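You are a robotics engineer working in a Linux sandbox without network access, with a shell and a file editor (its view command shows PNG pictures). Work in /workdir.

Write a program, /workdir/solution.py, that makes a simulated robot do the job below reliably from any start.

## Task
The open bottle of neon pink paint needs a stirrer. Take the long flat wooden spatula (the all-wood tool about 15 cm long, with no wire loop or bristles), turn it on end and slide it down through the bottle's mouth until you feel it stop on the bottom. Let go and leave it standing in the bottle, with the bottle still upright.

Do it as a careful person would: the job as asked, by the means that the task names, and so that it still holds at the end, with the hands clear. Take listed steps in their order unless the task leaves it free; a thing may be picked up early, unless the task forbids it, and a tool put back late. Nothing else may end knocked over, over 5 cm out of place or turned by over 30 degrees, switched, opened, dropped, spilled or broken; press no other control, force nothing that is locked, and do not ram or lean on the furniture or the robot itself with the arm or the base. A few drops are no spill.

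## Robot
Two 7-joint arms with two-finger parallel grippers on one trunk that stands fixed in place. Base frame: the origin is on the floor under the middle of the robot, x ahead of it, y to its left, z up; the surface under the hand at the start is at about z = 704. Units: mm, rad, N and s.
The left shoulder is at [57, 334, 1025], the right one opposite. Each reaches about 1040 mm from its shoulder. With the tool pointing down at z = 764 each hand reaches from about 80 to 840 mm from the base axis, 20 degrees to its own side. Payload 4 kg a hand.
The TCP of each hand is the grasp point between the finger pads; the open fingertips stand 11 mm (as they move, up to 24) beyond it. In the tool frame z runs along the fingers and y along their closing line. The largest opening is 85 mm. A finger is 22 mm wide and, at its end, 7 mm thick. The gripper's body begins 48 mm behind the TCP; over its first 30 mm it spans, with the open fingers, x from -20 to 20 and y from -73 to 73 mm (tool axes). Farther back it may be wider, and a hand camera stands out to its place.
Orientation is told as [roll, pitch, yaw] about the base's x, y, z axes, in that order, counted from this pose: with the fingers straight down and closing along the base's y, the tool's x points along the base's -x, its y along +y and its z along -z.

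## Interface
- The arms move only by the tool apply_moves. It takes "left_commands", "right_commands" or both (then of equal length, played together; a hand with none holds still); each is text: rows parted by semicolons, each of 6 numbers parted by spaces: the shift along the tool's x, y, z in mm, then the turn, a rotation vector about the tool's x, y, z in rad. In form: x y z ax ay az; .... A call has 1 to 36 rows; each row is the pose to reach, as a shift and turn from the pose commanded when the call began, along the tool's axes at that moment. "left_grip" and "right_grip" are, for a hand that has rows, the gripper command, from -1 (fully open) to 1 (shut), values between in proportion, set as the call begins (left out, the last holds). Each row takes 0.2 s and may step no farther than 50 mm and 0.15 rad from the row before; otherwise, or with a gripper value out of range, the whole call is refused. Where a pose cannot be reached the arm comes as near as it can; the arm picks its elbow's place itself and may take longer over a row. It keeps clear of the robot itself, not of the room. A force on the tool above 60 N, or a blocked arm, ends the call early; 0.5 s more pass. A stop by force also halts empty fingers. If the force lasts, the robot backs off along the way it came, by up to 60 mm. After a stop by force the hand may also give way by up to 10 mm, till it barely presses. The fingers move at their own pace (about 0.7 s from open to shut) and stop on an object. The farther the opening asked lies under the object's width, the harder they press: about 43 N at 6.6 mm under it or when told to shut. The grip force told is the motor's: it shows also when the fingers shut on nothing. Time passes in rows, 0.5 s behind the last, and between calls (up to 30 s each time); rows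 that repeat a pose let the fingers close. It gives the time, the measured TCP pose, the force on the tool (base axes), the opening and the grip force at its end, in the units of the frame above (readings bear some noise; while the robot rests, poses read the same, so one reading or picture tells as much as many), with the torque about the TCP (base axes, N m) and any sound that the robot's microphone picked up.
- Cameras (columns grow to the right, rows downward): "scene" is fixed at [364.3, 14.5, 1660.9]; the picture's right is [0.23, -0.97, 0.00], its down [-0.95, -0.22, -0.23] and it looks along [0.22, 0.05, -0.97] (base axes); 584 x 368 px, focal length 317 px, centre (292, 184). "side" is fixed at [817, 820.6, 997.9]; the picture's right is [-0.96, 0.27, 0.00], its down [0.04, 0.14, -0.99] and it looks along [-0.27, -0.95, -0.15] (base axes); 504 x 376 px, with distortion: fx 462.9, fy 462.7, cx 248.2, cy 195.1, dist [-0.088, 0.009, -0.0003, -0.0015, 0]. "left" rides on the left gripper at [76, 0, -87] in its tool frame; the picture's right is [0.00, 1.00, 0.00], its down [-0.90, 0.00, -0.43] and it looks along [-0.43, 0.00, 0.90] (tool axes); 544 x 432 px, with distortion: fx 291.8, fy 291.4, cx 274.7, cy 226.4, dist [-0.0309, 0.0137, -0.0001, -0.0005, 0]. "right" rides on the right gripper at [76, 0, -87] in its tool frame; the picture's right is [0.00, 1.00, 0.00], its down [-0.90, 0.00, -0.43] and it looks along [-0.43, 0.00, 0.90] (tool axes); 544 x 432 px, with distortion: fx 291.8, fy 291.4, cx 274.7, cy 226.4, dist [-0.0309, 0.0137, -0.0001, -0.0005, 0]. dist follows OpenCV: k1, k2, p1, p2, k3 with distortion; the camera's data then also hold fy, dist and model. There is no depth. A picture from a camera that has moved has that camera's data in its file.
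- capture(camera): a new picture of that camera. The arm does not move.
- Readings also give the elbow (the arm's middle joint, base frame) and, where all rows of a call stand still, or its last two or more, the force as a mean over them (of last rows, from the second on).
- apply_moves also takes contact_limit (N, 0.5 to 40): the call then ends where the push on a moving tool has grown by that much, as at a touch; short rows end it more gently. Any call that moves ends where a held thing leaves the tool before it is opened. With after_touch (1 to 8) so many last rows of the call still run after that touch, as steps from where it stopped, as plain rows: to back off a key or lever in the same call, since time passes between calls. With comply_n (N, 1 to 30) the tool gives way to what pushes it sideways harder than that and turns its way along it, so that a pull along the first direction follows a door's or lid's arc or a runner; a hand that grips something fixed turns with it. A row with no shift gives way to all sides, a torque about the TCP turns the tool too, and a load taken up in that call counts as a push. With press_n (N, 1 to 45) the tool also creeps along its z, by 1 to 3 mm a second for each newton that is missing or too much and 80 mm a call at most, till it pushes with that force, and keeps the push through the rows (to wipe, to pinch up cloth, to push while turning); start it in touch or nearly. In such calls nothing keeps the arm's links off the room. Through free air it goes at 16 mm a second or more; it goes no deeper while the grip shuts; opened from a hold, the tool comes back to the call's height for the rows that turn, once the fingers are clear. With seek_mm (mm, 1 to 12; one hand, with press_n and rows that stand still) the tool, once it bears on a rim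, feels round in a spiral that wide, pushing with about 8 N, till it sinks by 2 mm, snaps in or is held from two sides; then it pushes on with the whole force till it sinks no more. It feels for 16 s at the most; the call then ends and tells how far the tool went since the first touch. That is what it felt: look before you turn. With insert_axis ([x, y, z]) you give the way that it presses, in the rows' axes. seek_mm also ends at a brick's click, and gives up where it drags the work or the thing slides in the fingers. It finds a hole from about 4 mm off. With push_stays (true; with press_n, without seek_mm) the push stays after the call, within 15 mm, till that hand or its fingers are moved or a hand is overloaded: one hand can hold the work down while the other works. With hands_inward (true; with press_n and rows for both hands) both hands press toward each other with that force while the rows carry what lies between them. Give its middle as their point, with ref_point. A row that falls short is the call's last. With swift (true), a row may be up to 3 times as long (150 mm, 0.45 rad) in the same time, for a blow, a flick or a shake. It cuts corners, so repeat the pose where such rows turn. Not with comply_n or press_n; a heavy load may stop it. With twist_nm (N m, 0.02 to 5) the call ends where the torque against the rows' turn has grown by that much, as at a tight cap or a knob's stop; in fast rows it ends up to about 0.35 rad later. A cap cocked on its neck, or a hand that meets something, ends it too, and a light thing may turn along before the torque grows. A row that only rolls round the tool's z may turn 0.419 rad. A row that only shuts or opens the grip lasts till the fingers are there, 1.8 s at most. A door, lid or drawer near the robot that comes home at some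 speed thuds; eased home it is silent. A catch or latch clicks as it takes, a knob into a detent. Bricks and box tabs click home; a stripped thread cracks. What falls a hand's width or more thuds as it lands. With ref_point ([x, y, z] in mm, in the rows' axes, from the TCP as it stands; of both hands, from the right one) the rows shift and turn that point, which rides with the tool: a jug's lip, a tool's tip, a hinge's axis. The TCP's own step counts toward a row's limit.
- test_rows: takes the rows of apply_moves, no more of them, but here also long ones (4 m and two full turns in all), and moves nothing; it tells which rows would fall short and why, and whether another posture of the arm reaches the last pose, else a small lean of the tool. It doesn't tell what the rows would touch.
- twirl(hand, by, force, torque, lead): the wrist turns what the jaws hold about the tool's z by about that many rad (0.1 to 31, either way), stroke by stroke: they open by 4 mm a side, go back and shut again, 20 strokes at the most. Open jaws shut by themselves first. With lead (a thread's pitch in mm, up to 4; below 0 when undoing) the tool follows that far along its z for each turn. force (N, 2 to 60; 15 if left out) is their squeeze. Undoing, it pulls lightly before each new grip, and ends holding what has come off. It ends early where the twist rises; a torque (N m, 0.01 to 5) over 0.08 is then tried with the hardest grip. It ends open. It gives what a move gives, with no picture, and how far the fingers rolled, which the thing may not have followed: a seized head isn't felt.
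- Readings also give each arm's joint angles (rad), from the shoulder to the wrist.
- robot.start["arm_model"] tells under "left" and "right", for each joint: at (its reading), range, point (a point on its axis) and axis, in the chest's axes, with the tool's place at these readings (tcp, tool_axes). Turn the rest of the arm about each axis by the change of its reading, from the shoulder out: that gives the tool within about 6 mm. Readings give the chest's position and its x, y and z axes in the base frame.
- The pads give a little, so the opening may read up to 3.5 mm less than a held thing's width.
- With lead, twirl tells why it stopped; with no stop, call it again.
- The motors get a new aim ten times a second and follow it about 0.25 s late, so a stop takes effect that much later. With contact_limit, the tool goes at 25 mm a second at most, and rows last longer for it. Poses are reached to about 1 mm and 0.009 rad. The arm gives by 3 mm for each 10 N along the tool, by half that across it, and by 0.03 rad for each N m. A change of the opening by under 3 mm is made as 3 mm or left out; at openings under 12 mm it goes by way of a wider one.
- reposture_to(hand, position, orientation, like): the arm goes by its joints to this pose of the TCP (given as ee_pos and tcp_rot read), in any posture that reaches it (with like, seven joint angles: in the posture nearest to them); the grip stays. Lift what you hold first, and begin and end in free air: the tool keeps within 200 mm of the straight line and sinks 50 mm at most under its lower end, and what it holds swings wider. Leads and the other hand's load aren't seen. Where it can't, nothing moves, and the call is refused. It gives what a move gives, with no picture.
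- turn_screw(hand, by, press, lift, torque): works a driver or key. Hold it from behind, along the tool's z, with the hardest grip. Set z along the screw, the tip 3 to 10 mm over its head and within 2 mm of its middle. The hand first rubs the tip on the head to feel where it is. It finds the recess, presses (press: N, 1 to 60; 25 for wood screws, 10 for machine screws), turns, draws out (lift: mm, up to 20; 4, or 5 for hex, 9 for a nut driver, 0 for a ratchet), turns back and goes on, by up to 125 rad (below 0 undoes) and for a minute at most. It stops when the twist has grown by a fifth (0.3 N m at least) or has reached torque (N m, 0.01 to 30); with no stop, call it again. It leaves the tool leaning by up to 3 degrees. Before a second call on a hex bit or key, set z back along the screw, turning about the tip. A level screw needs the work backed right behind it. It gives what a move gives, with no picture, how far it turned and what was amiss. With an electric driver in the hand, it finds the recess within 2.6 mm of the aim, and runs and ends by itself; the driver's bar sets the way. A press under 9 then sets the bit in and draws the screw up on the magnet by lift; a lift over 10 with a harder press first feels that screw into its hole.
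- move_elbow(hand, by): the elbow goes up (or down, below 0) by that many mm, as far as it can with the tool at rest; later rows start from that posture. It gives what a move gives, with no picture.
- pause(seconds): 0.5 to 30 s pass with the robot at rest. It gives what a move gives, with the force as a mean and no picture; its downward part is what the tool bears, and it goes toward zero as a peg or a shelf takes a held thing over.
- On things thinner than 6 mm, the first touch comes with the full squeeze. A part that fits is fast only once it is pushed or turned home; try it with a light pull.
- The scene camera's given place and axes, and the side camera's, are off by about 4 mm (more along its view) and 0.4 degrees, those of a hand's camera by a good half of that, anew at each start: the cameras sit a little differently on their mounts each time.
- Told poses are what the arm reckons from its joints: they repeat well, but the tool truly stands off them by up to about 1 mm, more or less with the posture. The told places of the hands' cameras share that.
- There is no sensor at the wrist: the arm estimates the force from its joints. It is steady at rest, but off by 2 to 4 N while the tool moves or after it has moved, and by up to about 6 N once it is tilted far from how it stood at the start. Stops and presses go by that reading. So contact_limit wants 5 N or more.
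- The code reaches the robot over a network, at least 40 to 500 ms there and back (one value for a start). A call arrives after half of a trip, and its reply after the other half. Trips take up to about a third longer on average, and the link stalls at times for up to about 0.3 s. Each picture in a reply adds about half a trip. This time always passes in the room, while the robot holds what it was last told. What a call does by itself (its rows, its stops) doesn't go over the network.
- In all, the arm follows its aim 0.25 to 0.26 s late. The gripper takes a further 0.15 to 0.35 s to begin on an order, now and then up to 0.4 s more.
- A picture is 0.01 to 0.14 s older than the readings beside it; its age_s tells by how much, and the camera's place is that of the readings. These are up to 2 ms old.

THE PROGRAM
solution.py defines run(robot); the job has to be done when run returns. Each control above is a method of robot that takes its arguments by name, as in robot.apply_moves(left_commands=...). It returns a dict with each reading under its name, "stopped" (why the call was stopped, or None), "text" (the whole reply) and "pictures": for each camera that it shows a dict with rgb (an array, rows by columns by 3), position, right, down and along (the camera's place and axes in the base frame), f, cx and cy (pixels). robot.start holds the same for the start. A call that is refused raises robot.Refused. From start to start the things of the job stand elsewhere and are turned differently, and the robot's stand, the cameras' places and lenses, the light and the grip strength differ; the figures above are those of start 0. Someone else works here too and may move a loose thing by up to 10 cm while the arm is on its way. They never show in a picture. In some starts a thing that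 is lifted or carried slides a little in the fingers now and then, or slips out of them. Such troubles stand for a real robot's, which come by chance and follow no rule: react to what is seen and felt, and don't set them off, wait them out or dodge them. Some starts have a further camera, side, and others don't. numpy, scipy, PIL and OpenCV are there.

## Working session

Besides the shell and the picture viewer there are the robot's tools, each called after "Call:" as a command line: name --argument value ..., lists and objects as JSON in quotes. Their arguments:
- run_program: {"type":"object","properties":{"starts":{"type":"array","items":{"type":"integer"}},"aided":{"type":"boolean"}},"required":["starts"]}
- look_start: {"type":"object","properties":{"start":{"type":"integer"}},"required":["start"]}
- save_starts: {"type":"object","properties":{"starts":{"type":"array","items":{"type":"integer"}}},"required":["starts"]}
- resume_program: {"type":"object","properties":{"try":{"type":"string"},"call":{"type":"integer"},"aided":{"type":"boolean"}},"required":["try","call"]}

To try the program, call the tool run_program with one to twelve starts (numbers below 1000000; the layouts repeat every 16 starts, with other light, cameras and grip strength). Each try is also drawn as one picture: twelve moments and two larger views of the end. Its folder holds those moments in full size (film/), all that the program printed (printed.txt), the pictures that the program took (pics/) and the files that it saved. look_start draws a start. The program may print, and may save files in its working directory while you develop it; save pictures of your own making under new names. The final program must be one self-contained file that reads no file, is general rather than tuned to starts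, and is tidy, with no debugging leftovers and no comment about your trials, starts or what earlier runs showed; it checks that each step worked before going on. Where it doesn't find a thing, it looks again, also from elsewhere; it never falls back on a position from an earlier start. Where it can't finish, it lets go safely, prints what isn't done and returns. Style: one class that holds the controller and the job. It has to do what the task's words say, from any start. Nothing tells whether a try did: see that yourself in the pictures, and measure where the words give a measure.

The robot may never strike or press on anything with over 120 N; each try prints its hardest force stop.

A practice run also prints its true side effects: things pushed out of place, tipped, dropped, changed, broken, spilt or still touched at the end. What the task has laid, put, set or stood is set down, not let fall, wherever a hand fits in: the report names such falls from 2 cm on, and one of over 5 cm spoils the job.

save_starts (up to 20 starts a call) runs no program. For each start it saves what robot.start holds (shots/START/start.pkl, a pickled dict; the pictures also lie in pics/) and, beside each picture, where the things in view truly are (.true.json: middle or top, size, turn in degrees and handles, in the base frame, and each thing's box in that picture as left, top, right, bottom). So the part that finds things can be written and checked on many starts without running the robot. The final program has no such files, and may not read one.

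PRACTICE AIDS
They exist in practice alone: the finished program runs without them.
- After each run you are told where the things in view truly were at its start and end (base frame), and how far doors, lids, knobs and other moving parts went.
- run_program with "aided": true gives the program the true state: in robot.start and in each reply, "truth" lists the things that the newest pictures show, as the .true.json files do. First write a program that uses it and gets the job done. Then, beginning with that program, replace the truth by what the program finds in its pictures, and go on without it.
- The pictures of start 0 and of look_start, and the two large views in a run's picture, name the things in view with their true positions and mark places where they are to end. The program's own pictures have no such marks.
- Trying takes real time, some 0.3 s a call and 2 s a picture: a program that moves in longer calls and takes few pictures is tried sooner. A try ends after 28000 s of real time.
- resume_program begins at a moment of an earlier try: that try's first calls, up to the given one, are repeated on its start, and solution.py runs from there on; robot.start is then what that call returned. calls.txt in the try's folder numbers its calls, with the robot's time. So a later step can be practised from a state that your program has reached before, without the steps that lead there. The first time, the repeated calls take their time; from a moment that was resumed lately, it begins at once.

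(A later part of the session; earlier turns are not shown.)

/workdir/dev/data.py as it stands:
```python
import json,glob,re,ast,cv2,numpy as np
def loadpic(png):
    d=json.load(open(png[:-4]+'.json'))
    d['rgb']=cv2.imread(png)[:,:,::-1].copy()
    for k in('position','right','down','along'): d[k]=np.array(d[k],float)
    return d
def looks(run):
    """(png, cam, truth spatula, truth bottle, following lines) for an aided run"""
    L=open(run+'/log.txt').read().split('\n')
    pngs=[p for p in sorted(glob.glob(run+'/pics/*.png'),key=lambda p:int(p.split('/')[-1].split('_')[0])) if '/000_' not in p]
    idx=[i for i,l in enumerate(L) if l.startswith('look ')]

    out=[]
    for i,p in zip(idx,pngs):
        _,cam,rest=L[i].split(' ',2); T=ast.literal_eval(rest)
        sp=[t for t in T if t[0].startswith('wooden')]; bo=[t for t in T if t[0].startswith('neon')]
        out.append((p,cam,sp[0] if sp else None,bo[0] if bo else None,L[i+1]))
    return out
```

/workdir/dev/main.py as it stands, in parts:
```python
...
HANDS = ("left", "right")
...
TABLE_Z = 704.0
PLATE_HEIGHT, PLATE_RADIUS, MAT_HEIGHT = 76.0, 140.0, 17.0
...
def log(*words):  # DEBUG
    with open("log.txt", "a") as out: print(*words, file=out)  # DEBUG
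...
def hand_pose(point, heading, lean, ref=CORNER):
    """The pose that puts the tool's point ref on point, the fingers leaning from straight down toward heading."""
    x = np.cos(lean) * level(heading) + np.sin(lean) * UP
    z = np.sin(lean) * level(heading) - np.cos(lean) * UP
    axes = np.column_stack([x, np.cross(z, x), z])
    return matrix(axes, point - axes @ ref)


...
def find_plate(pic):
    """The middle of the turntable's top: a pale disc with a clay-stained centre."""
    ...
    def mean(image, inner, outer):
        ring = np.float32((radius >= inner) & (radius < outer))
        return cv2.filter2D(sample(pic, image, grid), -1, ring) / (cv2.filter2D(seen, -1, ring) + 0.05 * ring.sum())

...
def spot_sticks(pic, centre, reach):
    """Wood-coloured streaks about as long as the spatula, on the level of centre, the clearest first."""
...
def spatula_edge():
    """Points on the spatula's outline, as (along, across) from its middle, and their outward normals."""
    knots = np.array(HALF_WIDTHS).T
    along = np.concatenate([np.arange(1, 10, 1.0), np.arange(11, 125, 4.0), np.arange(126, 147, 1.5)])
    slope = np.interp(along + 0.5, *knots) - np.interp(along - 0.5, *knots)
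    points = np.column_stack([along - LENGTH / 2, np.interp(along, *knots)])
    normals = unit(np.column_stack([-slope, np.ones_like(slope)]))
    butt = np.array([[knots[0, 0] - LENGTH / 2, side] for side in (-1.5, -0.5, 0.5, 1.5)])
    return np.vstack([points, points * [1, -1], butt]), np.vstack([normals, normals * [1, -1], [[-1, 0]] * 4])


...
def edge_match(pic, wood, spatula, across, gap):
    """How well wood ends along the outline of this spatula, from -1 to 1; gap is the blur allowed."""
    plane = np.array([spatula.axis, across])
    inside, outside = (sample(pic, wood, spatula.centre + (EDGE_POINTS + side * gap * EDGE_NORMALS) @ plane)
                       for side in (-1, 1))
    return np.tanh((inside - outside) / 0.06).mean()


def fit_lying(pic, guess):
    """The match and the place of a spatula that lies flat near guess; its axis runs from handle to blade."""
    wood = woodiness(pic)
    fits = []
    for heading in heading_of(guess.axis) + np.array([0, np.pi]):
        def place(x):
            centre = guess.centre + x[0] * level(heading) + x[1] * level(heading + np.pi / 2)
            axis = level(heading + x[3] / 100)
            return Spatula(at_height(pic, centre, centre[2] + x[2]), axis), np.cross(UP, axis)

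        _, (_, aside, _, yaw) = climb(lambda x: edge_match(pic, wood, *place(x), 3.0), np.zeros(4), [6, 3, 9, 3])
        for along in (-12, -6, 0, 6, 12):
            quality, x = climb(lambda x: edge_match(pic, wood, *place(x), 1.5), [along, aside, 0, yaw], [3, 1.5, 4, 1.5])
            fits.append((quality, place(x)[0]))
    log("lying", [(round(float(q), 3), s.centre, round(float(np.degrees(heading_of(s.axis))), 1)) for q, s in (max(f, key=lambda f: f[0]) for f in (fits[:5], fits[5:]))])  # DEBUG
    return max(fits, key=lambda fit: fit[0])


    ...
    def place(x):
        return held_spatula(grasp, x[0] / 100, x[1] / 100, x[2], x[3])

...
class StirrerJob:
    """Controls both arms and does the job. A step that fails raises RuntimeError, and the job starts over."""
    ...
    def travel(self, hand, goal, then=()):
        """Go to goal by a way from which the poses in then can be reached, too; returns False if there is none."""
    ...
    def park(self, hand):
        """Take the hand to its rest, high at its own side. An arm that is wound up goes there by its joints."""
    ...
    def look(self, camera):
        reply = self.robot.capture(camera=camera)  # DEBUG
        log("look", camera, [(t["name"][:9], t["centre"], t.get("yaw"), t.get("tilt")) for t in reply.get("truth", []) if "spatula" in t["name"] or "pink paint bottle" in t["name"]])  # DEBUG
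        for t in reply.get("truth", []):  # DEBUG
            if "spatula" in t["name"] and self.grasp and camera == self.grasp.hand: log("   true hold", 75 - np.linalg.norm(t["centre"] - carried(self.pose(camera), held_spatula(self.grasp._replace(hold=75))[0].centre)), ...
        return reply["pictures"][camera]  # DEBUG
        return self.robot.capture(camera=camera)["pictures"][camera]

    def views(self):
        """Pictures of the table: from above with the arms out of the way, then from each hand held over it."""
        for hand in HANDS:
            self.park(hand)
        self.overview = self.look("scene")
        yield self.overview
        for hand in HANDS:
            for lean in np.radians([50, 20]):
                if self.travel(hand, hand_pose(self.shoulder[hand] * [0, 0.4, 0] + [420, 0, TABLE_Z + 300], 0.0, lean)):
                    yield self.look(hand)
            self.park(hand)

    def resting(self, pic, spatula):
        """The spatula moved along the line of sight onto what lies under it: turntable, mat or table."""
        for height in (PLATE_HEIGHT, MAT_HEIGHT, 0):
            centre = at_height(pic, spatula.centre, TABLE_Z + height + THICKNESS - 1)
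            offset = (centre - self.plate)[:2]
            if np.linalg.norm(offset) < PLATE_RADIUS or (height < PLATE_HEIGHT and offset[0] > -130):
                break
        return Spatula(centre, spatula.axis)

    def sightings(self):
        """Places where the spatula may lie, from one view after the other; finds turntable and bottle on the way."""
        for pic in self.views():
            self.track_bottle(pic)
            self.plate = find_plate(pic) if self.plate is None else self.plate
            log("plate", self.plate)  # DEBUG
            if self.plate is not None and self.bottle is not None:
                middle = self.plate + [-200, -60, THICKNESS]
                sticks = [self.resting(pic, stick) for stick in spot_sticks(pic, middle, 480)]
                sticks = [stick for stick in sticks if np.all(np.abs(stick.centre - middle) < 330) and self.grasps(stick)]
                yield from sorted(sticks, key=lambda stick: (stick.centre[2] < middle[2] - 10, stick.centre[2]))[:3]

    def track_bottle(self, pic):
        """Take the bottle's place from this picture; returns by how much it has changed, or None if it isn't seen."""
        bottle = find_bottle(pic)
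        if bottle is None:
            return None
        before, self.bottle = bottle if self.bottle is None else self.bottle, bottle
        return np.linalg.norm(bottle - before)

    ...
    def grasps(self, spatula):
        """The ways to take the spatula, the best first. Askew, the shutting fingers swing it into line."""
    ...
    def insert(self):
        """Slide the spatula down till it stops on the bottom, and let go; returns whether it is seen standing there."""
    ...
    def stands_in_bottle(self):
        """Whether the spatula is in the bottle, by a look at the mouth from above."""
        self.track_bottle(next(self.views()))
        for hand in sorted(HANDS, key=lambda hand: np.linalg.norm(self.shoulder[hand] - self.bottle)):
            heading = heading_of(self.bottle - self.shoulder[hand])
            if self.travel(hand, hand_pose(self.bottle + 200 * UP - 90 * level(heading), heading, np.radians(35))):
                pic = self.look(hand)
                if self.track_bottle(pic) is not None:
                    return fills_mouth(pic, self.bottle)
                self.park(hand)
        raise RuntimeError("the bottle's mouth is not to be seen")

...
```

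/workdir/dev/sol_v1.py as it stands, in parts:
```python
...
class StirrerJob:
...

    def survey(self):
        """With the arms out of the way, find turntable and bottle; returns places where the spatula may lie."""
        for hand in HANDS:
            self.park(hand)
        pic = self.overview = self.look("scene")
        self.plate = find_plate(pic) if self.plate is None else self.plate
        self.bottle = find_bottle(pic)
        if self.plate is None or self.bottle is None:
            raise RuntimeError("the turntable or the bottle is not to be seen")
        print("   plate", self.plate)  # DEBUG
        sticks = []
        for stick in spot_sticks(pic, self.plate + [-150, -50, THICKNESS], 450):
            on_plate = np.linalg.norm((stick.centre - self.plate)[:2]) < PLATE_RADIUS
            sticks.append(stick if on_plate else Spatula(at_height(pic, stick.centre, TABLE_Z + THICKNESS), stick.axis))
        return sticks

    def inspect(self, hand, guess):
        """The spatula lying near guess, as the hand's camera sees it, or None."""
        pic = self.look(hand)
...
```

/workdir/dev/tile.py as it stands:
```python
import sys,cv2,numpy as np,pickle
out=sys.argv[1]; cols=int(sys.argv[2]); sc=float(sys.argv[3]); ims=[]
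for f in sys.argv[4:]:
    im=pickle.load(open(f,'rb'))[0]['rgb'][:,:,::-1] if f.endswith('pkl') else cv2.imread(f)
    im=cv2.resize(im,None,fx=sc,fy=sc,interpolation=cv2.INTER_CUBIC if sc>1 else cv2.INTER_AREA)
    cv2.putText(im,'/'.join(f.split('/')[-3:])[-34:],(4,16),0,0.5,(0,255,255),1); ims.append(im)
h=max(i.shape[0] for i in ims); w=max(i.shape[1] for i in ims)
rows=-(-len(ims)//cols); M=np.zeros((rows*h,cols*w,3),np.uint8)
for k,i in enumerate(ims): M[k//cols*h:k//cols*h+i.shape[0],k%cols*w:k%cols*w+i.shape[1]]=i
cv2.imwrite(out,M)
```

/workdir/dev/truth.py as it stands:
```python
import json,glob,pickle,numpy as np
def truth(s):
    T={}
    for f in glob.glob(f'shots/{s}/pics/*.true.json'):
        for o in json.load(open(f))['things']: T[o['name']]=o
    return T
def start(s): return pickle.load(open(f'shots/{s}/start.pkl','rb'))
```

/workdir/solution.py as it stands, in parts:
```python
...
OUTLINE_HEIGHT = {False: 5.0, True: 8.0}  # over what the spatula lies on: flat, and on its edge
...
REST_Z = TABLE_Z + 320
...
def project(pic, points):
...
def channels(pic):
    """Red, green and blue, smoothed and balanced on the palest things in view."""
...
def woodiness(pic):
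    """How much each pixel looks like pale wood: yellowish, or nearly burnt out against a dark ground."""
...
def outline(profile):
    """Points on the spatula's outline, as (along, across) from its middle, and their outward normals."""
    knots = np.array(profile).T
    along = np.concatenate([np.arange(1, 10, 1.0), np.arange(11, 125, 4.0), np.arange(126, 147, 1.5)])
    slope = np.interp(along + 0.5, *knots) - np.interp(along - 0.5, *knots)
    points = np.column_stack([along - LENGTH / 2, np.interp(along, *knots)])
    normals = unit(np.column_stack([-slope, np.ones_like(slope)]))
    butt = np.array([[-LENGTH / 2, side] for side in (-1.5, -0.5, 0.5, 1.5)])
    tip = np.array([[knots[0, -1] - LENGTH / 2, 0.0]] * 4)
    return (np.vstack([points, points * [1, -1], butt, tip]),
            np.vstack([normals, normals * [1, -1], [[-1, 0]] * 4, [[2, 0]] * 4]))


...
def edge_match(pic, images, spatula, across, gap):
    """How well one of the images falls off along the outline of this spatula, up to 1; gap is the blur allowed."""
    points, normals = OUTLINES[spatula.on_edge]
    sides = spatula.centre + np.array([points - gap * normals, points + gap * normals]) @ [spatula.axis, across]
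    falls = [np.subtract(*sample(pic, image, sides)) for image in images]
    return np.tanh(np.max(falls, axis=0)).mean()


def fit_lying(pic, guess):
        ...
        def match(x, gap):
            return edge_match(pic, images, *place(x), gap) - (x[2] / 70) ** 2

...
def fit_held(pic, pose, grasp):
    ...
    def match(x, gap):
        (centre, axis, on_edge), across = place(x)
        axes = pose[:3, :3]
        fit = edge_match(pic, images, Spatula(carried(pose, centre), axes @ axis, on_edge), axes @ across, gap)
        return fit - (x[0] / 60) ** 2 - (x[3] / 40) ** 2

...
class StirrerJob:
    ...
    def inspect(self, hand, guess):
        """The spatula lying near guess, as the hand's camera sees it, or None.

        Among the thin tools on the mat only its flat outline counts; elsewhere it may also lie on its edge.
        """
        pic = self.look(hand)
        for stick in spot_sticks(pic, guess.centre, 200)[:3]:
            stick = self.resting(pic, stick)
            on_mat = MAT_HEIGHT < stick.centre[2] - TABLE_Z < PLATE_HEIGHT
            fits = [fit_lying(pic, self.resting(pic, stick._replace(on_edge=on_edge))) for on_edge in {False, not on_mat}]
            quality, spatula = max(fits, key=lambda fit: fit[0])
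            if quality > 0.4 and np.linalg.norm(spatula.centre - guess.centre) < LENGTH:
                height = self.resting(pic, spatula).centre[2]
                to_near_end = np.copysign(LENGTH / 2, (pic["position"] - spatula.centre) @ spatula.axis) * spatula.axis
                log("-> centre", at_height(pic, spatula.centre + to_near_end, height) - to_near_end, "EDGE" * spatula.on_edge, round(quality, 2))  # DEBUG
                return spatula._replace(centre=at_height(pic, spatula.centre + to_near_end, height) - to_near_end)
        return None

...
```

```bash
cd /workdir && cat > dev/ed.py <<'E'
s=open('/workdir/solution.py').read()
def rep(a,b,n=1):
    global s
    assert s.count(a)==n,(s.count(a),a)
    s=s.replace(a,b)
def cut(a,b,new):
    global s
    i=s.index(a); j=s.index(b,i); s=s[:i]+new+s[j:]
def done():
    import ast; ast.parse(s); open('/workdir/solution.py','w').write(s); open('/workdir/dev/main.py','w').write(s)
E
python - <<'E'
import sys; sys.path.insert(0,'/workdir/dev')
from ed import *
rep('''    return (np.vstack([points, points * [1, -1], butt, tip]),
            np.vstack([normals, normals * [1, -1], [[-1, 0]] * 4, [[2, 0]] * 4]))''','''    return (np.vstack([butt, points, points * [1, -1], tip]),
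            np.vstack([[[-1, 0]] * 4, normals, normals * [1, -1], [[2, 0]] * 4]))''')
rep('''"""Points on the spatula's outline, as (along, across) from its middle, and their outward normals."""''','''"""Points on the spatula's outline, as (along, across) from its middle, and their normals; four on the butt first."""''')
rep('''"""How well one of the images falls off along the outline of this spatula, up to 1; gap is the blur allowed."""''','''"""How well one of the images falls off at each point of this spatula's outline, up to 1; gap is the blur allowed."""''')
rep('return np.tanh(np.max(falls, axis=0)).mean()','return np.tanh(np.max(falls, axis=0))')
rep('edge_match(pic, images, *place(x), gap) - (x[2] / 70) ** 2','edge_match(pic, images, *place(x), gap).mean() - (x[2] / 70) ** 2')
rep('return fit - (x[0] / 60)','return fit.mean() - (x[0] / 60)')
rep('''            fits.append((quality, place(x)[0]))
''','''            butt = edge_match(pic, images, *place(x), 2.0)[:4].mean()
            fits.append((min(quality, 0.35 + butt), place(x)[0]))
''')
rep('if quality > 0.4 and np','if quality > 0.44 and np')
cut('    def views(','    def resting(','''    def survey(self):
        """A picture from above, with the arms out of the way."""
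        for hand in HANDS:
            self.park(hand)
        self.overview = self.look("scene")
        return self.overview

    def views(self):
        """Fresh pictures of the table, one at a time: from above, then from each hand held over it."""
        yield self.survey()
        yield self.survey()
        for hand, other in (HANDS, HANDS[::-1]):
            for lean in np.radians([50, 20]):
                self.park(other)
                if self.travel(hand, hand_pose(np.array([420, 0.4 * self.shoulder[hand][1], REST_Z]), 0.0, lean)):
                    yield self.look(hand)

''')
cut('    def sightings(','    def track_bottle(','''    def sightings(self):
        """The likeliest new place of the spatula in one view after the other; finds turntable and bottle on the way."""
        tried = []
        for pic in self.views():
            self.track_bottle(pic)
            self.plate = find_plate(pic) if self.plate is None else self.plate
            log("plate", self.plate)  # DEBUG
            if self.plate is None or self.bottle is None:
                continue
            middle = self.plate + [-200, -60, OUTLINE_HEIGHT[False]]
            sticks = [self.resting(pic, stick) for stick in spot_sticks(pic, middle, 480)]
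            for stick in sorted(sticks, key=self.on_mat):
                if (np.all(np.abs(stick.centre - middle) < 330) and self.grasps(stick)
                        and all(np.linalg.norm(stick.centre - place) > 15 for place in tried)):
                    tried.append(stick.centre)
                    yield stick
                    break

''')
rep('''    def sightings(self):''','''    @staticmethod
    def on_mat(spatula):
        return MAT_HEIGHT < spatula.centre[2] - TABLE_Z < PLATE_HEIGHT

    def sightings(self):''')
rep('''            stick = self.resting(pic, stick)
            on_mat = MAT_HEIGHT < stick.centre[2] - TABLE_Z < PLATE_HEIGHT
            fits = [fit_lying(pic, self.resting(pic, stick._replace(on_edge=on_edge))) for on_edge in {False, not on_mat}]
''','''            ways = [False] if self.on_mat(self.resting(pic, stick)) else [False, True]
            fits = [fit_lying(pic, self.resting(pic, stick._replace(on_edge=on_edge))) for on_edge in ways]
''')
rep('self.track_bottle(next(self.views()))','self.track_bottle(self.survey())')
done()
E
cat dev/t9.py; python dev/t12.py l 'runs/008_*' 'runs/009_*' 'runs/011_*'
```

```text
import sys; sys.path.insert(0,'.'); sys.path.insert(0,'dev')
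import numpy as np, solution as S
from truth import *
from multiprocessing import Pool
S.log=lambda *a:None
class R: pass
def one(s):
    r=R(); r.start=start(s); job=S.StirrerJob(r); pic=r.start['pictures']['scene']; T=truth(s)
    try: seen={o['name'] for o in json.load(open(f'shots/{s}/pics/000_scene.true.json'))['things']}
    except Exception as e: seen=set()
    job.plate=S.find_plate(pic); b=S.find_bottle(pic); out=f'{s}'
    bt=T.get('neon pink paint bottle')
    out+=' bottle '+('none' if b is None else '%.0f'%np.linalg.norm(b[:2]-bt['centre'][:2]) if bt else '?')+('' if 'neon pink paint bottle' in seen else '(hidden)')
    if job.plate is None: return out+' NO PLATE'
    c=np.array(T['wooden modelling spatula']['centre'])
    st=[job.resting(pic,k) for k in S.spot_sticks(pic,job.plate+[-150,-50,6],450)]
    st=sorted(st,key=lambda k:k.centre[2]<job.plate[2])
    k=[i for i,q in enumerate(st) if np.linalg.norm(q.centre-c)<25]
    return out+f' plate {job.plate[:2]} rank {k}/{len(st)}'+('' if 'wooden modelling spatula' in seen else '(hidden)')
print(' | '.join(Pool(2).map(one,range(56))))
79 low al -0.1 1.4 3.1 high 0.7 1.6
```

```bash
cd /workdir && cat > dev/t9.py <<'E'
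import sys; sys.path.insert(0,'.'); sys.path.insert(0,'dev')
import numpy as np, solution as S
from truth import *
from data import *
from multiprocessing import Pool
S.log=lambda *a:None
class R: pass
def rank(job,pic,c):
    job.views=lambda:iter([pic]*3)
    st=list(job.sightings())
    if job.plate is None: return 'NOPLATE'
    if job.bottle is None: return 'NOBOTTLE'
    k=[i for i,q in enumerate(st) if np.linalg.norm(q.centre-c)<25]
    return f'{k}/{len(st)}'+('' if k==[0] else str([(q.centre-job.plate*[1,1,0]).round().tolist() for q in st])+str(c-job.plate*[1,1,0]))
def one(s):
    r=R(); r.start=start(s); job=S.StirrerJob(r)
    return f'{s}:'+rank(job,r.start['pictures']['scene'],np.array(truth(s)['wooden modelling spatula']['centre']))
def two(a):
    r=R(); r.start=start(0); job=S.StirrerJob(r)
    return a[0][5:].replace('/pics/',' ')[:-10]+':'+rank(job,loadpic(a[0]),np.array(a[1]))
if 's' in sys.argv[1]: print(' '.join(Pool(8).map(one,range(56))))
J={}
for run in sorted(sum((glob.glob(g) for g in sys.argv[2:]),[])):
    for p,cam,sp,bo,nxt in looks(run):
        if cam=='scene' and sp and (sp[1][2]<740 or 775<sp[1][2]<795): J.setdefault((run,tuple(sp[1])),(p,sp[1]))
print(' | '.join(Pool(8).map(two,list(J.values()))))
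E
time python dev/t9.py s 'runs/008_*' 'runs/009_*' 'runs/011_*'
```

```text
0:[0]/1 1:[0]/1 2:[0]/1 3:[0]/1 4:[0]/1 5:[0]/1 6:[0]/1 7:[0]/1 8:[0]/1 9:[0]/1 10:[0]/1 11:[0]/1 12:[0]/1 13:[0]/1 14:[0]/1 15:[0]/1 16:[0]/1 17:[0]/1 18:[0]/1 19:[0]/1 20:[0]/1 21:[0]/1 22:[0]/1 23:[0]/1 24:[0]/1 25:[0]/1 26:[0]/1 27:[0]/1 28:[0]/1 29:[0]/1 30:[0]/1 31:[0]/1 32:[0]/1 33:NOPLATE 34:[0]/1 35:[0]/1 36:[0]/1 37:[0]/1 38:[0]/1 39:[0]/1 40:[0]/1 41:[0]/1 42:[0]/1 43:[0]/1 44:[0]/1 45:[0]/1 46:[0]/1 47:[0]/1 48:[0]/1 49:[0]/1 50:[0]/1 51:[0]/1 52:[0]/1 53:[0]/1 54:[0]/1 55:[0]/1
008_start1 003:[0]/1 | 008_start10 003:[0]/1 | 008_start10 029:NOBOTTLE | 008_start10 038:[0]/1 | 008_start10 057:[0]/1 | 008_start10 066:[0]/1 | 008_start13 004:[0]/1 | 008_start13 089:[]/1[[-267.0, -53.0, 709.0]][-257.  -45.  737.] | 008_start13 113:[]/1[[-272.0, -59.0, 709.0]][-262.  -49.  737.] | 008_start3 004:[0]/1 | 008_start3 074:[0]/1 | 008_start5 004:[0]/1 | 008_start5 023:[0]/1 | 008_start6 003:[0]/1 | 008_start6 044:[0]/1 | 009_start10 003:[0]/1 | 009_start11 004:[0]/1 | 009_start3 004:[0]/1 | 009_start5 004:[0]/1 | 009_start5 023:[0]/1 | 009_start5 043:[0]/1 | 009_start5 066:[0]/1 | 009_start7 004:[0]/1 | 009_start8 003:[0]/1 | 011_start4 008:[0]/1 | 011_start5 010:[0]/1 | 011_start5 032:[0]/1 | 011_start5 054:[0]/1 | 011_start6 010:[0]/1 | 011_start6 036:[0]/1 | 011_start6 062:[0]/1 | 011_start6 131:[0]/1 | 011_start9 008:[0]/1
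real	3m35.112s
user	4m0.603s
sys	1m3.255s
```

Call:
run_program --starts '[5,6,9,12,14]' --aided true

```text
start 5: the program ran to its end; ended at 157 s after 66 calls; force stops 0; side effects: none; picture: runs/012_start5/film.png
truly, at the start (base frame, mm): wooden modelling spatula middle [715.0, 154.0, 783.0], turned -69.0 degrees; pink paint top [604.0, -92.0, 708.0], turned -115.0 degrees; neon pink paint bottle middle [604.0, -92.0, 766.0], turned -115.0 degrees; lime pencil middle [715.0, -160.0, 803.0], turned 0.0 degrees; blue paint tube middle [640.0, -306.0, 813.0], turned -98.0 degrees; white tissue ball middle [645.0, -242.0, 770.0], turned -90.0 degrees; glue cap middle [748.0, -218.0, 825.0], turned -90.0 degrees; dark purple paint cap middle [735.0, -280.0, 845.0], turned -90.0 degrees; black pastel box middle [698.0, -213.0, 770.0], turned -78.0 degrees; neon yellow paint cap middle [672.0, -367.0, 854.0], turned -90.0 degrees; neon pink paint cap middle [400.0, -230.0, 715.0], turned -90.0 degrees; blue tube's cap middle [640.0, -306.0, 752.0], turned -98.0 degrees; small glue bottle middle [748.0, -218.0, 782.0], turned -90.0 degrees; dark purple paint bottle middle [735.0, -280.0, 794.0], turned -90.0 degrees; crimson paint cap middle [640.0, -443.0, 894.0], turned -90.0 degrees; neon yellow paint bottle middle [672.0, -367.0, 800.0], turned -90.0 degrees
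truly, at the end (base frame, mm): wooden modelling spatula middle [597.0, -90.0, 782.0], turned 148.0 degrees; pink paint top [604.0, -92.0, 708.0], turned -115.0 degrees; crimson paint cap middle [640.0, -443.0, 894.0], turned -90.0 degrees; crimson paint bottle middle [640.0, -443.0, 821.0], turned -90.0 degrees; neon yellow paint cap middle [672.0, -367.0, 854.0], turned -90.0 degrees; fixative spray button middle [712.0, -444.0, 902.0], slid to -0.0 (shut 0.0, open 3.0); blue paint tube middle [640.0, -306.0, 813.0], turned -98.0 degrees; neon pink paint cap middle [400.0, -230.0, 715.0], turned -90.0 degrees; neon yellow paint bottle middle [672.0, -367.0, 800.0], turned -90.0 degrees; brown jar lid middle [584.0, -643.0, 772.0], turned -90.0 degrees; fixative spray middle [712.0, -444.0, 814.0], turned -98.0 degrees; blue tube's cap middle [640.0, -306.0, 752.0], turned -98.0 degrees; brown slip jar middle [584.0, -643.0, 740.0], turned -90.0 degrees; dry clay scrap middle [710.0, 391.0, 777.0], turned 135.0 degrees; white tissue ball middle [645.0, -242.0, 770.0], turned -90.0 degrees; dry clay scrap middle [710.0, 373.0, 773.0], turned -155.0 degrees
truly, parts that move: fixative spray button slides from 0 (shut) to 3 (open) mm: -0 at the start, -0 to -0 on the way, -0 at the end; turntable plate turns from 0 (shut) to 360 (open) degrees: -0 at the start, -0 to 0.4 on the way, 0.4 at the end
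The spatula is no longer where it was.
The spatula stands in the bottle.

start 6: the program ran to its end; ended at 186 s after 105 calls; force stops 0; side effects: none; picture: runs/012_start6/film.png
truly, at the start (base frame, mm): wooden modelling spatula middle [936.0, 87.0, 783.0], turned 32.0 degrees; pink paint top [653.0, -11.0, 708.0], turned 174.0 degrees; neon pink paint cap middle [500.0, -280.0, 715.0], turned -90.0 degrees; dry clay scrap middle [810.0, 341.0, 777.0], turned 135.0 degrees; dry clay scrap middle [810.0, 324.0, 773.0], turned -155.0 degrees; blue paint tube middle [740.0, -356.0, 813.0], turned -98.0 degrees; neon pink paint bottle middle [653.0, -11.0, 766.0], turned 174.0 degrees; white tissue ball middle [745.0, -292.0, 770.0], turned -90.0 degrees; dry clay scrap middle [812.0, 336.0, 762.0], turned 163.0 degrees; dry clay scrap middle [816.0, 349.0, 769.0], turned 132.0 degrees; dry clay scrap middle [825.0, 305.0, 772.0], turned -115.0 degrees; dry clay scrap middle [818.0, 315.0, 762.0], turned -148.0 degrees; dry clay scrap middle [832.0, 352.0, 777.0], turned 108.0 degrees; dry clay scrap middle [839.0, 302.0, 778.0], turned -14.0 degrees; dry clay scrap middle [836.0, 333.0, 774.0], turned -61.0 degrees; flat wooden stick middle [851.0, 329.0, 788.0], turned 22.0 degrees
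truly, at the end (base frame, mm): wooden modelling spatula middle [655.0, -18.0, 782.0], turned -77.0 degrees; pink paint top [653.0, -11.0, 708.0], turned 174.0 degrees; neon pink paint cap middle [500.0, -280.0, 715.0], turned -90.0 degrees; crimson paint cap middle [740.0, -493.0, 894.0], turned -90.0 degrees; crimson paint bottle middle [740.0, -493.0, 821.0], turned -90.0 degrees; neon yellow paint cap middle [772.0, -417.0, 854.0], turned -90.0 degrees; blue paint tube middle [740.0, -356.0, 813.0], turned -98.0 degrees
truly, parts that move: turntable plate turns from 0 (shut) to 360 (open) degrees: -0 at the start, -0.2 to 0.1 on the way, 0.1 at the end; mist bottle button slides from 0 (shut) to 6 (open) mm: -0 at the start, -0 to -0 on the way, -0 at the end
The spatula is no longer where it was.
Trouble: the spatula is not in the fingers
The spatula stands in the bottle.

start 9: the program ran to its end; ended at 128 s after 61 calls; force stops 0; side effects: none; picture: runs/012_start9/film.png
truly, at the start (base frame, mm): wooden modelling spatula middle [815.0, 122.0, 783.0], turned 22.0 degrees; pink paint top [419.0, 41.0, 708.0], turned -67.0 degrees; blue paint tube middle [640.0, -306.0, 813.0], turned -98.0 degrees; white tissue ball middle [645.0, -242.0, 770.0], turned -90.0 degrees; lime pencil middle [715.0, -160.0, 803.0], turned 0.0 degrees; dark purple paint cap middle [735.0, -280.0, 845.0], turned -90.0 degrees; neon yellow paint cap middle [672.0, -367.0, 854.0], turned -90.0 degrees; glue cap middle [748.0, -218.0, 825.0], turned -90.0 degrees; black pastel box middle [698.0, -213.0, 770.0], turned -78.0 degrees; neon pink paint cap middle [400.0, -230.0, 715.0], turned -90.0 degrees; blue tube's cap middle [640.0, -306.0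, 752.0], turned -98.0 degrees; crimson paint cap middle [640.0, -443.0, 894.0], turned -90.0 degrees; dry clay scrap middle [710.0, 391.0, 777.0], turned 135.0 degrees; dry clay scrap middle [710.0, 373.0, 773.0], turned -155.0 degrees; dark purple paint bottle middle [735.0, -280.0, 794.0], turned -90.0 degrees; small glue bottle middle [748.0, -218.0, 782.0], turned -90.0 degrees
truly, at the end (base frame, mm): wooden modelling spatula middle [412.0, 41.0, 782.0], turned -178.0 degrees; pink paint top [419.0, 41.0, 708.0], turned -66.0 degrees; crimson paint cap middle [640.0, -443.0, 894.0], turned -90.0 degrees; crimson paint bottle middle [640.0, -443.0, 821.0], turned -90.0 degrees; neon yellow paint cap middle [672.0, -367.0, 854.0], turned -90.0 degrees; fixative spray button middle [712.0, -444.0, 902.0], slid to -0.0 (shut 0.0, open 3.0); blue paint tube middle [640.0, -306.0, 813.0], turned -98.0 degrees; neon pink paint cap middle [400.0, -230.0, 715.0], turned -90.0 degrees; neon yellow paint bottle middle [672.0, -367.0, 800.0], turned -90.0 degrees; brown jar lid middle [584.0, -643.0, 772.0], turned -90.0 degrees; fixative spray middle [712.0, -444.0, 814.0], turned -98.0 degrees; blue tube's cap middle [640.0, -306.0, 752.0], turned -98.0 degrees; brown slip jar middle [584.0, -643.0, 740.0], turned -90.0 degrees; dry clay scrap middle [710.0, 391.0, 777.0], turned 135.0 degrees; white tissue ball middle [645.0, -242.0, 770.0], turned -90.0 degrees; dry clay scrap middle [710.0, 373.0, 773.0], turned -155.0 degrees
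truly, parts that move: fixative spray button slides from 0 (shut) to 3 (open) mm: -0 at the start, -0 to -0 on the way, -0 at the end; turntable plate turns from 0 (shut) to 360 (open) degrees: -0 at the start, -0 to 1.2 on the way, 1.2 at the end
The spatula stands in the bottle.

start 12: the program ran to its end; ended at 315 s after 160 calls; force stops 0; side effects: none; picture: runs/012_start12/film.png
truly, at the start (base frame, mm): wooden modelling spatula middle [811.0, 113.0, 783.0], turned -31.0 degrees; pink paint top [356.0, -15.0, 708.0], turned 104.0 degrees; blue paint tube middle [690.0, -306.0, 813.0], turned -98.0 degrees; neon pink paint cap middle [450.0, -230.0, 715.0], turned -90.0 degrees; white tissue ball middle [695.0, -242.0, 770.0], turned -90.0 degrees; lime pencil middle [765.0, -160.0, 803.0], turned 0.0 degrees; neon pink paint bottle middle [356.0, -15.0, 766.0], turned 104.0 degrees; neon yellow paint cap middle [722.0, -367.0, 854.0], turned -90.0 degrees; dark purple paint cap middle [785.0, -280.0, 845.0], turned -90.0 degrees; black pastel box middle [748.0, -213.0, 770.0], turned -78.0 degrees; glue cap middle [798.0, -218.0, 825.0], turned -90.0 degrees; blue tube's cap middle [690.0, -306.0, 752.0], turned -98.0 degrees; crimson paint cap middle [690.0, -443.0, 894.0], turned -90.0 degrees; small glue bottle middle [798.0, -218.0, 782.0], turned -90.0 degrees; dark purple paint bottle middle [785.0, -280.0, 794.0], turned -90.0 degrees; neon yellow paint bottle middle [722.0, -367.0, 800.0], turned -90.0 degrees
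truly, at the end (base frame, mm): wooden modelling spatula middle [355.0, -8.0, 783.0], turned 103.0 degrees; pink paint top [356.0, -15.0, 708.0], turned 104.0 degrees; crimson paint cap middle [690.0, -443.0, 894.0], turned -90.0 degrees; neon pink paint cap middle [450.0, -230.0, 715.0], turned -90.0 degrees; crimson paint bottle middle [690.0, -443.0, 821.0], turned -90.0 degrees; neon yellow paint cap middle [722.0, -367.0, 854.0], turned -90.0 degrees; blue paint tube middle [690.0, -306.0, 813.0], turned -98.0 degrees; fixative spray button middle [762.0, -444.0, 902.0], slid to -0.0 (shut 0.0, open 3.0); brown jar lid middle [634.0, -643.0, 772.0], turned -90.0 degrees; neon yellow paint bottle middle [722.0, -367.0, 800.0], turned -90.0 degrees; fixative spray middle [762.0, -444.0, 814.0], turned -98.0 degrees; brown slip jar middle [634.0, -643.0, 740.0], turned -90.0 degrees
truly, parts that move: fixative spray button slides from 0 (shut) to 3 (open) mm: -0 at the start, -0 to -0 on the way, -0 at the end; turntable plate turns from 0 (shut) to 360 (open) degrees: -0 at the start, -0.4 to -0 on the way, -0.4 at the end
Trouble: the spatula is not found within reach
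Trouble: the spatula is not in the fingers
Trouble: the spatula is not in the fingers
Trouble: the spatula is not in the fingers
The spatula stands in the bottle.

start 14: the program ran to its end; ended at 75 s after 38 calls; force stops 0; side effects: none; picture: runs/012_start14/film.png
truly, at the start (base frame, mm): wooden modelling spatula middle [805.0, 29.0, 783.0], turned 130.0 degrees; pink paint top [492.0, 64.0, 708.0], turned -148.0 degrees; neon pink paint bottle middle [492.0, 64.0, 766.0], turned -148.0 degrees; lime pencil middle [765.0, -210.0, 803.0], turned 0.0 degrees; neon pink paint cap middle [450.0, -280.0, 715.0], turned -90.0 degrees; dry clay scrap middle [760.0, 324.0, 773.0], turned -155.0 degrees; white tissue ball middle [695.0, -292.0, 770.0], turned -90.0 degrees; dry clay scrap middle [760.0, 341.0, 777.0], turned 135.0 degrees; dry clay scrap middle [775.0, 305.0, 772.0], turned -115.0 degrees; blue paint tube middle [690.0, -356.0, 813.0], turned -98.0 degrees; dry clay scrap middle [768.0, 315.0, 762.0], turned -148.0 degrees; dry clay scrap middle [762.0, 336.0, 762.0], turned 163.0 degrees; dry clay scrap middle [766.0, 349.0, 769.0], turned 132.0 degrees; dry clay scrap middle [789.0, 302.0, 778.0], turned -14.0 degrees; black pastel box middle [748.0, -263.0, 770.0], turned -78.0 degrees; dry clay scrap middle [782.0, 352.0, 777.0], turned 108.0 degrees
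truly, at the end (base frame, mm): wooden modelling spatula middle [485.0, 59.0, 782.0], turned -142.0 degrees; pink paint top [492.0, 64.0, 708.0], turned -148.0 degrees; crimson paint cap middle [690.0, -493.0, 894.0], turned -90.0 degrees; neon pink paint cap middle [450.0, -280.0, 715.0], turned -90.0 degrees; crimson paint bottle middle [690.0, -493.0, 821.0], turned -90.0 degrees; neon yellow paint cap middle [722.0, -417.0, 854.0], turned -90.0 degrees; blue paint tube middle [690.0, -356.0, 813.0], turned -98.0 degrees; neon yellow paint bottle middle [722.0, -417.0, 800.0], turned -90.0 degrees; blue tube's cap middle [690.0, -356.0, 752.0], turned -98.0 degrees; white tissue ball middle [695.0, -292.0, 770.0], turned -90.0 degrees; brown jar lid middle [634.0, -693.0, 772.0], turned -90.0 degrees; fixative spray middle [762.0, -494.0, 814.0], turned -98.0 degrees
truly, parts that move: turntable plate turns from 0 (shut) to 360 (open) degrees: -0 at the start, -0 to 0.8 on the way, 0 at the end
The spatula stands in the bottle.
```

```bash
cd /workdir && python dev/show.py runs/012_start12 | sed 's/stopped in row . (.* hand): the held thing left the tool[^|]*/LEFT /g' | cut -c1-4200; grep -h "inside\|^tip\|mouth\|^test\|REPOS" runs/012_*/log.txt | cut -c1-90 | tr '\n' ';'; for r in runs/012_*; do grep -B1 "^tip" $r/log.txt | head -1 | cut -c1-140; done
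```

```text
== runs/012_start12
S:S811,113,783/-31/0 | hover ('left', False, 45.0) [50. 0.] | L:S811,113,783/-31/0 | S:S811,113,783/-31/0 | L:S811,113,783/-31/0 | L:S811,113,783/-31/0 | R:S811,113,783/-31/0 | R:S811,113,783/-31/0 | TROUBLE the spatula is not found within reach | S:S811,113,783/-31/0 | hover ('left', False, 45.0) [50. 0.] | L:S811,113,783/-31/0 | -> centre [808.3 113.5 785. ] 0.61 | L:S811,113,783/-31/0 | -> centre [809.9 112.6 785. ] 0.67 | t76.4 STOP z779.4 touch | L:S810,113,813/-30/0 | hold44.8 | held 0.658 [-0.5 -0.5] [ 0.9 -0.2] | lay ([600., 134., 709.]), ([-0., 1., -0.]), on_edge=False) | S:S600,134,766/-90/0 | t93.6 STOP z704.3 touch | hover ('right', True, 12.0) [45. 0.] | R:S600,134,707/-90/0 | -> centre [601. 134.1 709. ] 0.86 | R:S600,134,707/-90/0 | -> centre [601.5 136. 709. ] 0.88 | t122.5 STOP z703.9 touch | R:S601,134,738/-90/0 | hold14.3 | held 0.847 [ 2.1 -0.3] [1. 0.2] | t130.3 STOP z829.9  LEFT | TROUBLE the spatula is not in the fingers | S:S511,75,707/-135/0 | test:l joint 6, 7 at its end  | test:l joint 1, 6 at its end  | test:l joint 6, 7 at its end  | hover ('left', False, 45.0) [45. 0.] | L:S511,75,707/-135/0 | -> centre [512.3 78. 709. ] 0.94 | L:S511,75,707/-135/0 | -> centre [510.9 76.9 709. ] 0.94 | t225.0 STOP z703.2 touch | L:S511,77,737/-134/0 | hold44.1 | held 0.877 [-0.6 -0.6] [1.6 0.5] | lay ([600., 134., 709.]), ([-0., 1., -0.]), on_edge=False) | S:S600,132,766/-90/0 | t242.3 STOP z704.3 touch | hover ('right', True, 12.0) [45. 0.] | R:S600,133,707/-90/0 | -> centre [601.1 133.1 709. ] 0.87 | R:S600,133,707/-90/0 | -> centre [601.5 134.4 709. ] 0.88 | t270.8 STOP z703.8 touch | R:S600,133,737/-90/0 | hold13.3 | held 0.845 [ 2.1 -0.3] [0.3 0.2] | R:S379,-49,931/128/88 | hold14.1 | held 0.816 [ 2.3 -0. ] [0.8 0.6] | R:S355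,-12,918/119/88 | hold13.4 | held 0.813 [ 2.2 -0.2] [1. 0.6] | R:S354,-11,841/117/88 | hold14.1 | inside 0.015 | mouth 0.229 | t303.9 STOP z844. touch | tip [353.8 -9.6 705.5] | R:S356,-11,783/126/88 | hold13.9 | R:S355,-8,783/103/85 | mouth 0.205
test left left hand would fall short: row 27, 28, 29, 30, 31, 32, 33, 34, 35, 36 (row 27: ;test left left hand would fall short: row 27 (row 27: joint 1, 6 at its end (1 is at the s;test left left hand would fall short: row 28, 29, 30, 31, 32, 33, 34, 35, 36 (row 28: join;inside 0.015;mouth 0.229;tip [353.8  -9.6 705.5];mouth 0.205;inside 0.015;mouth 0.335;tip [491.7  61.8 705.3];mouth 0.392;test right right hand would fall short: row 31, 32, 33, 34, 35, 36 (row 31: joint 6, 7 at ;inside 0.015;mouth 0.355;tip [608.8 -94.  706.7];mouth 0.415;test left left hand would fall short: row 30, 31, 32, 33, 34, 35, 36 (row 30: joint 7 at i;test left left hand would fall short: row 30, 31, 32, 33, 34, 35, 36 (row 30: joint 7 at i;inside 0.015;mouth 0.32;tip [655.3  -7.9 708.8];mouth 0.262;test right right hand would fall short: row 27, 28, 29, 30, 31, 32, 33, 34, 35, 36 (row 27;inside 0.015;mouth 0.329;tip [418.5  41.6 706.9];mouth 0.42;   t 303.9 right corner [352.2  -8.2 844. ] F [-1.5, 0.3, 0.8] open 12.0 32.2 q [-2.4 -0.9 -2.3  1.8 -1.1  1.5 -0.3] stopped in row 22 (righ
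   t 62.6 left corner [493.2  64.7 845. ] F [-0.5, -0.5, 3.1] open 12.0 37.2 q [ 0.7  0.7 -0.4  1.9  1.3  1.   0.7] stopped in row 22 (left 
   t 141.6 right corner [611.  -95.7 844.8] F [-0.6, -0.6, -0.4] open 12.0 35.7 q [ 0.8  0.8 -0.   1.7  1.2  0.9  0.9] stopped in row 22 (ri
   t 173.6 left corner [658.   -8.1 849.4] F [-0.5, -1.8, 0.0] open 12.0 31.9 q [ 0.6  0.9 -0.3  1.2  1.   1.   1.4] stopped in row 19 (left
   t 114.2 right corner [421.2  41.6 844.9] F [2.0, -2.1, 1.6] open 12.1 31.2 q [ 1.1  0.7 -0.3  1.9  1.4  1.1  0.6] stopped in row 19 (righ
```

```bash
cd /workdir && grep -v "^   t " runs/012_start12/log.txt | sed -n 1,52p | cut -c1-170; python dev/tile.py dev/t.png 3 0.8 $(ls runs/012_start12/pics/*.png | grep -v /000_ | sed -n '2p;4,7p;9p')
```

```text
look scene [('wooden mo', [811.0, 113.0, 783.0], -31.0, 0)]
bottle [(0.9, array([350.2, -11.7, 704. ]))]
plate [820. 150. 780.]
stick 0.055 [ 774. -154.  785.]
stick 0.036 [809.4 113.9 785. ]
stick 0.016 [817.1 -30.6 785. ]
stick 0.015 [ 827.3 -149.5  785. ]
hover ('left', False, 45.0) [50.  0.]
look left [('wooden mo', [811.0, 113.0, 783.0], -31.0, 0)]
look scene [('wooden mo', [811.0, 113.0, 783.0], -31.0, 0)]
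bottle [(0.9, array([349.9, -11.5, 704. ]))]
plate [820. 150. 780.]
stick 0.055 [ 774. -154.  785.]
stick 0.034 [809.4 113.9 785. ]
look left [('wooden mo', [811.0, 113.0, 783.0], -31.0, 0), ('neon pink', [356.0, -15.0, 766.0], 104.0, 0)]
bottle [(0.05, array([315.3,  -3.6, 704. ]))]
plate [820. 150. 780.]
stick 0.059 [ 791.8 -176.6  785. ]
stick 0.022 [ 619.  -224.2  785. ]
stick 0.021 [796.2 119.1 785. ]
stick 0.017 [ 734.6 -172.5  785. ]
look left [('wooden mo', [811.0, 113.0, 783.0], -31.0, 0), ('neon pink', [356.0, -15.0, 766.0], 104.0, 0)]
bottle [(0.93, array([355.2, -16.8, 704. ]))]
plate [820. 150. 780.]
look right [('wooden mo', [811.0, 113.0, 783.0], -31.0, 0), ('neon pink', [356.0, -15.0, 766.0], 104.0, 0)]
bottle [(0.85, array([360.4, -22.7, 704. ]))]
plate [820. 150. 780.]
stick 0.058 [ 790. -160.  785.]
stick 0.024 [813.6 104.8 785. ]
stick 0.02 [993.5 221.7 785. ]
look right [('wooden mo', [811.0, 113.0, 783.0], -31.0, 0), ('neon pink', [356.0, -15.0, 766.0], 104.0, 0)]
bottle [(0.73, array([362.9, -23.2, 704. ]))]
plate [820. 150. 780.]
stick 0.023 [ 621.5 -324.3  785. ]
TROUBLE the spatula is not found within reach
look scene [('wooden mo', [811.0, 113.0, 783.0], -31.0, 0)]
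bottle [(0.91, array([349.6, -11.8, 704. ]))]
plate [820. 150. 780.]
stick 0.055 [ 774. -154.  785.]
stick 0.034 [809.4 113.9 785. ]
stick 0.015 [ 827.3 -149.5  785. ]
hover ('left', False, 45.0) [50.  0.]
look left [('wooden mo', [811.0, 113.0, 783.0], -31.0, 0)]
stick 0.047 [815.5 108.4 785. ]
stick 0.017 [997.1 207.  785. ]
lying False [(0.606, array([808. , 113.6, 785.9]), 149.7), (0.543, array([815.5, 109.4, 783.1]), -29.9)]
lying True [(0.361, array([805.5, 115.6, 789.4]), 147.9), (0.353, array([811. , 114. , 786.5]), -29.5)]
-> centre [808.3 113.5 785. ]  0.61
look left [('wooden mo', [811.0, 113.0, 783.0], -31.0, 0)]
stick 0.047 [815.4 109.7 785. ]
lying False [(0.667, array([809.8, 112.7, 784.9]), 149.7), (0.589, array([817.4, 108.2, 781.1]), -29.7)]
lying True [(0.435, array([802. , 117.8, 794.9]), 148.2), (0.402, array([813.2, 113.2, 784. ]), -29.4)]
```

View /workdir/dev/t.png

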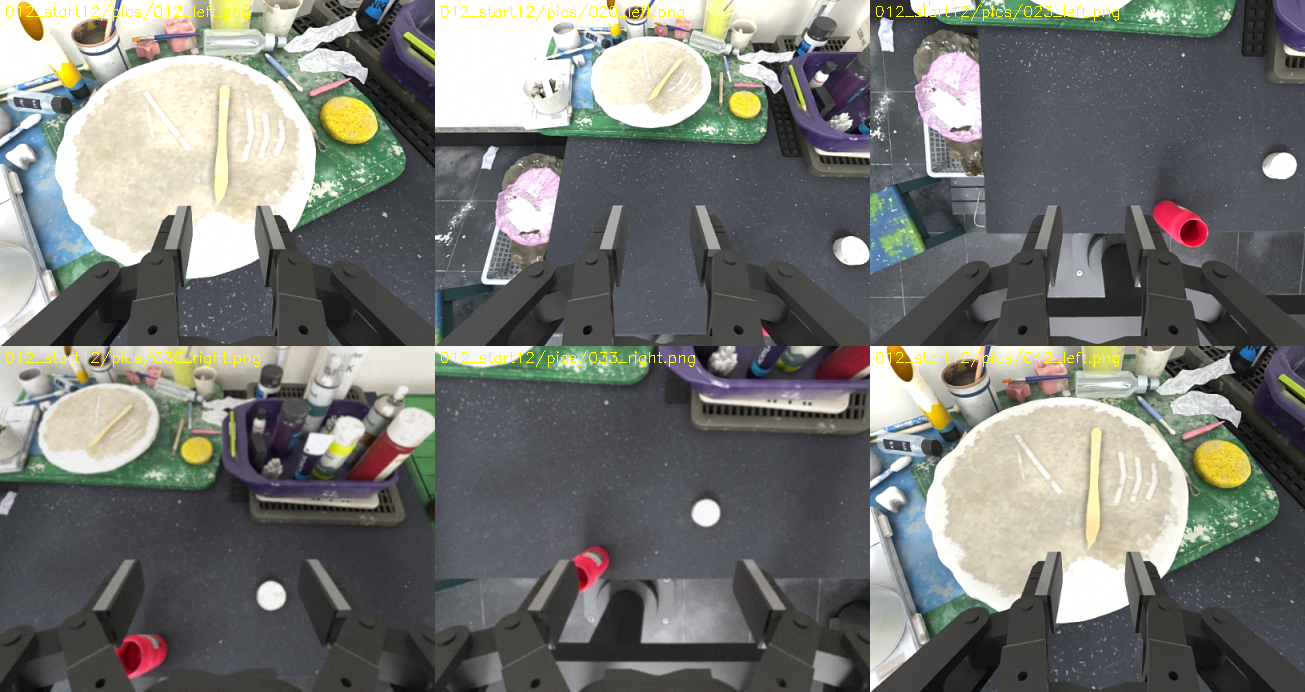

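```bash
cd /workdir && python - <<'E'
import sys; sys.path.insert(0,'.'); sys.path.insert(0,'dev')
import solution as S, numpy as np, cv2
from data import *
ims=[]
for n in ('012_left','020_left','042_left'):
    pic=loadpic(f'runs/012_start12/pics/{n}.png'); w=S.woodiness(pic)
    P=np.array([[811,113,785.],[811+40*.857,113-40*.515,785],[811-40*.857,113+40*.515,785],[820,135,780],[800,95,780]])
    uv=S.project(pic,P).round().astype(int); ch=np.dstack(S.channels(pic))
    print(n,[(pic['rgb'][v,u].tolist(),ch[v,u].round().tolist(),round(float(w[v,u]),3)) for u,v in uv])
    ims.append(np.uint8(np.clip(w/0.15,0,1)*255))
cv2.imwrite('dev/t.png',cv2.resize(np.hstack(ims),None,fx=.7,fy=.7))
E
```

```text
012_left [([255, 254, 202], [244.0, 250.0, 215.0], 0.028), ([255, 255, 203], [244.0, 251.0, 217.0], 0.025), ([255, 255, 208], [244.0, 251.0, 222.0], 0.018), ([254, 250, 223], [243.0, 246.0, 239.0], 0.015), ([244, 234, 209], [232.0, 229.0, 223.0], 0.015)]
020_left [([255, 254, 188], [246.0, 252.0, 197.0], 0.056), ([255, 255, 196], [246.0, 254.0, 205.0], 0.044), ([255, 254, 190], [246.0, 251.0, 198.0], 0.056), ([244, 234, 210], [234.0, 231.0, 217.0], 0.02), ([222, 212, 190], [216.0, 213.0, 200.0], 0.019)]
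042_left [([255, 250, 181], [247.0, 248.0, 188.0], 0.079), ([254, 246, 185], [247.0, 244.0, 193.0], 0.069), ([255, 244, 194], [247.0, 242.0, 200.0], 0.055), ([235, 225, 202], [229.0, 223.0, 210.0], 0.019), ([220, 212, 190], [216.0, 212.0, 199.0], 0.018)]
```

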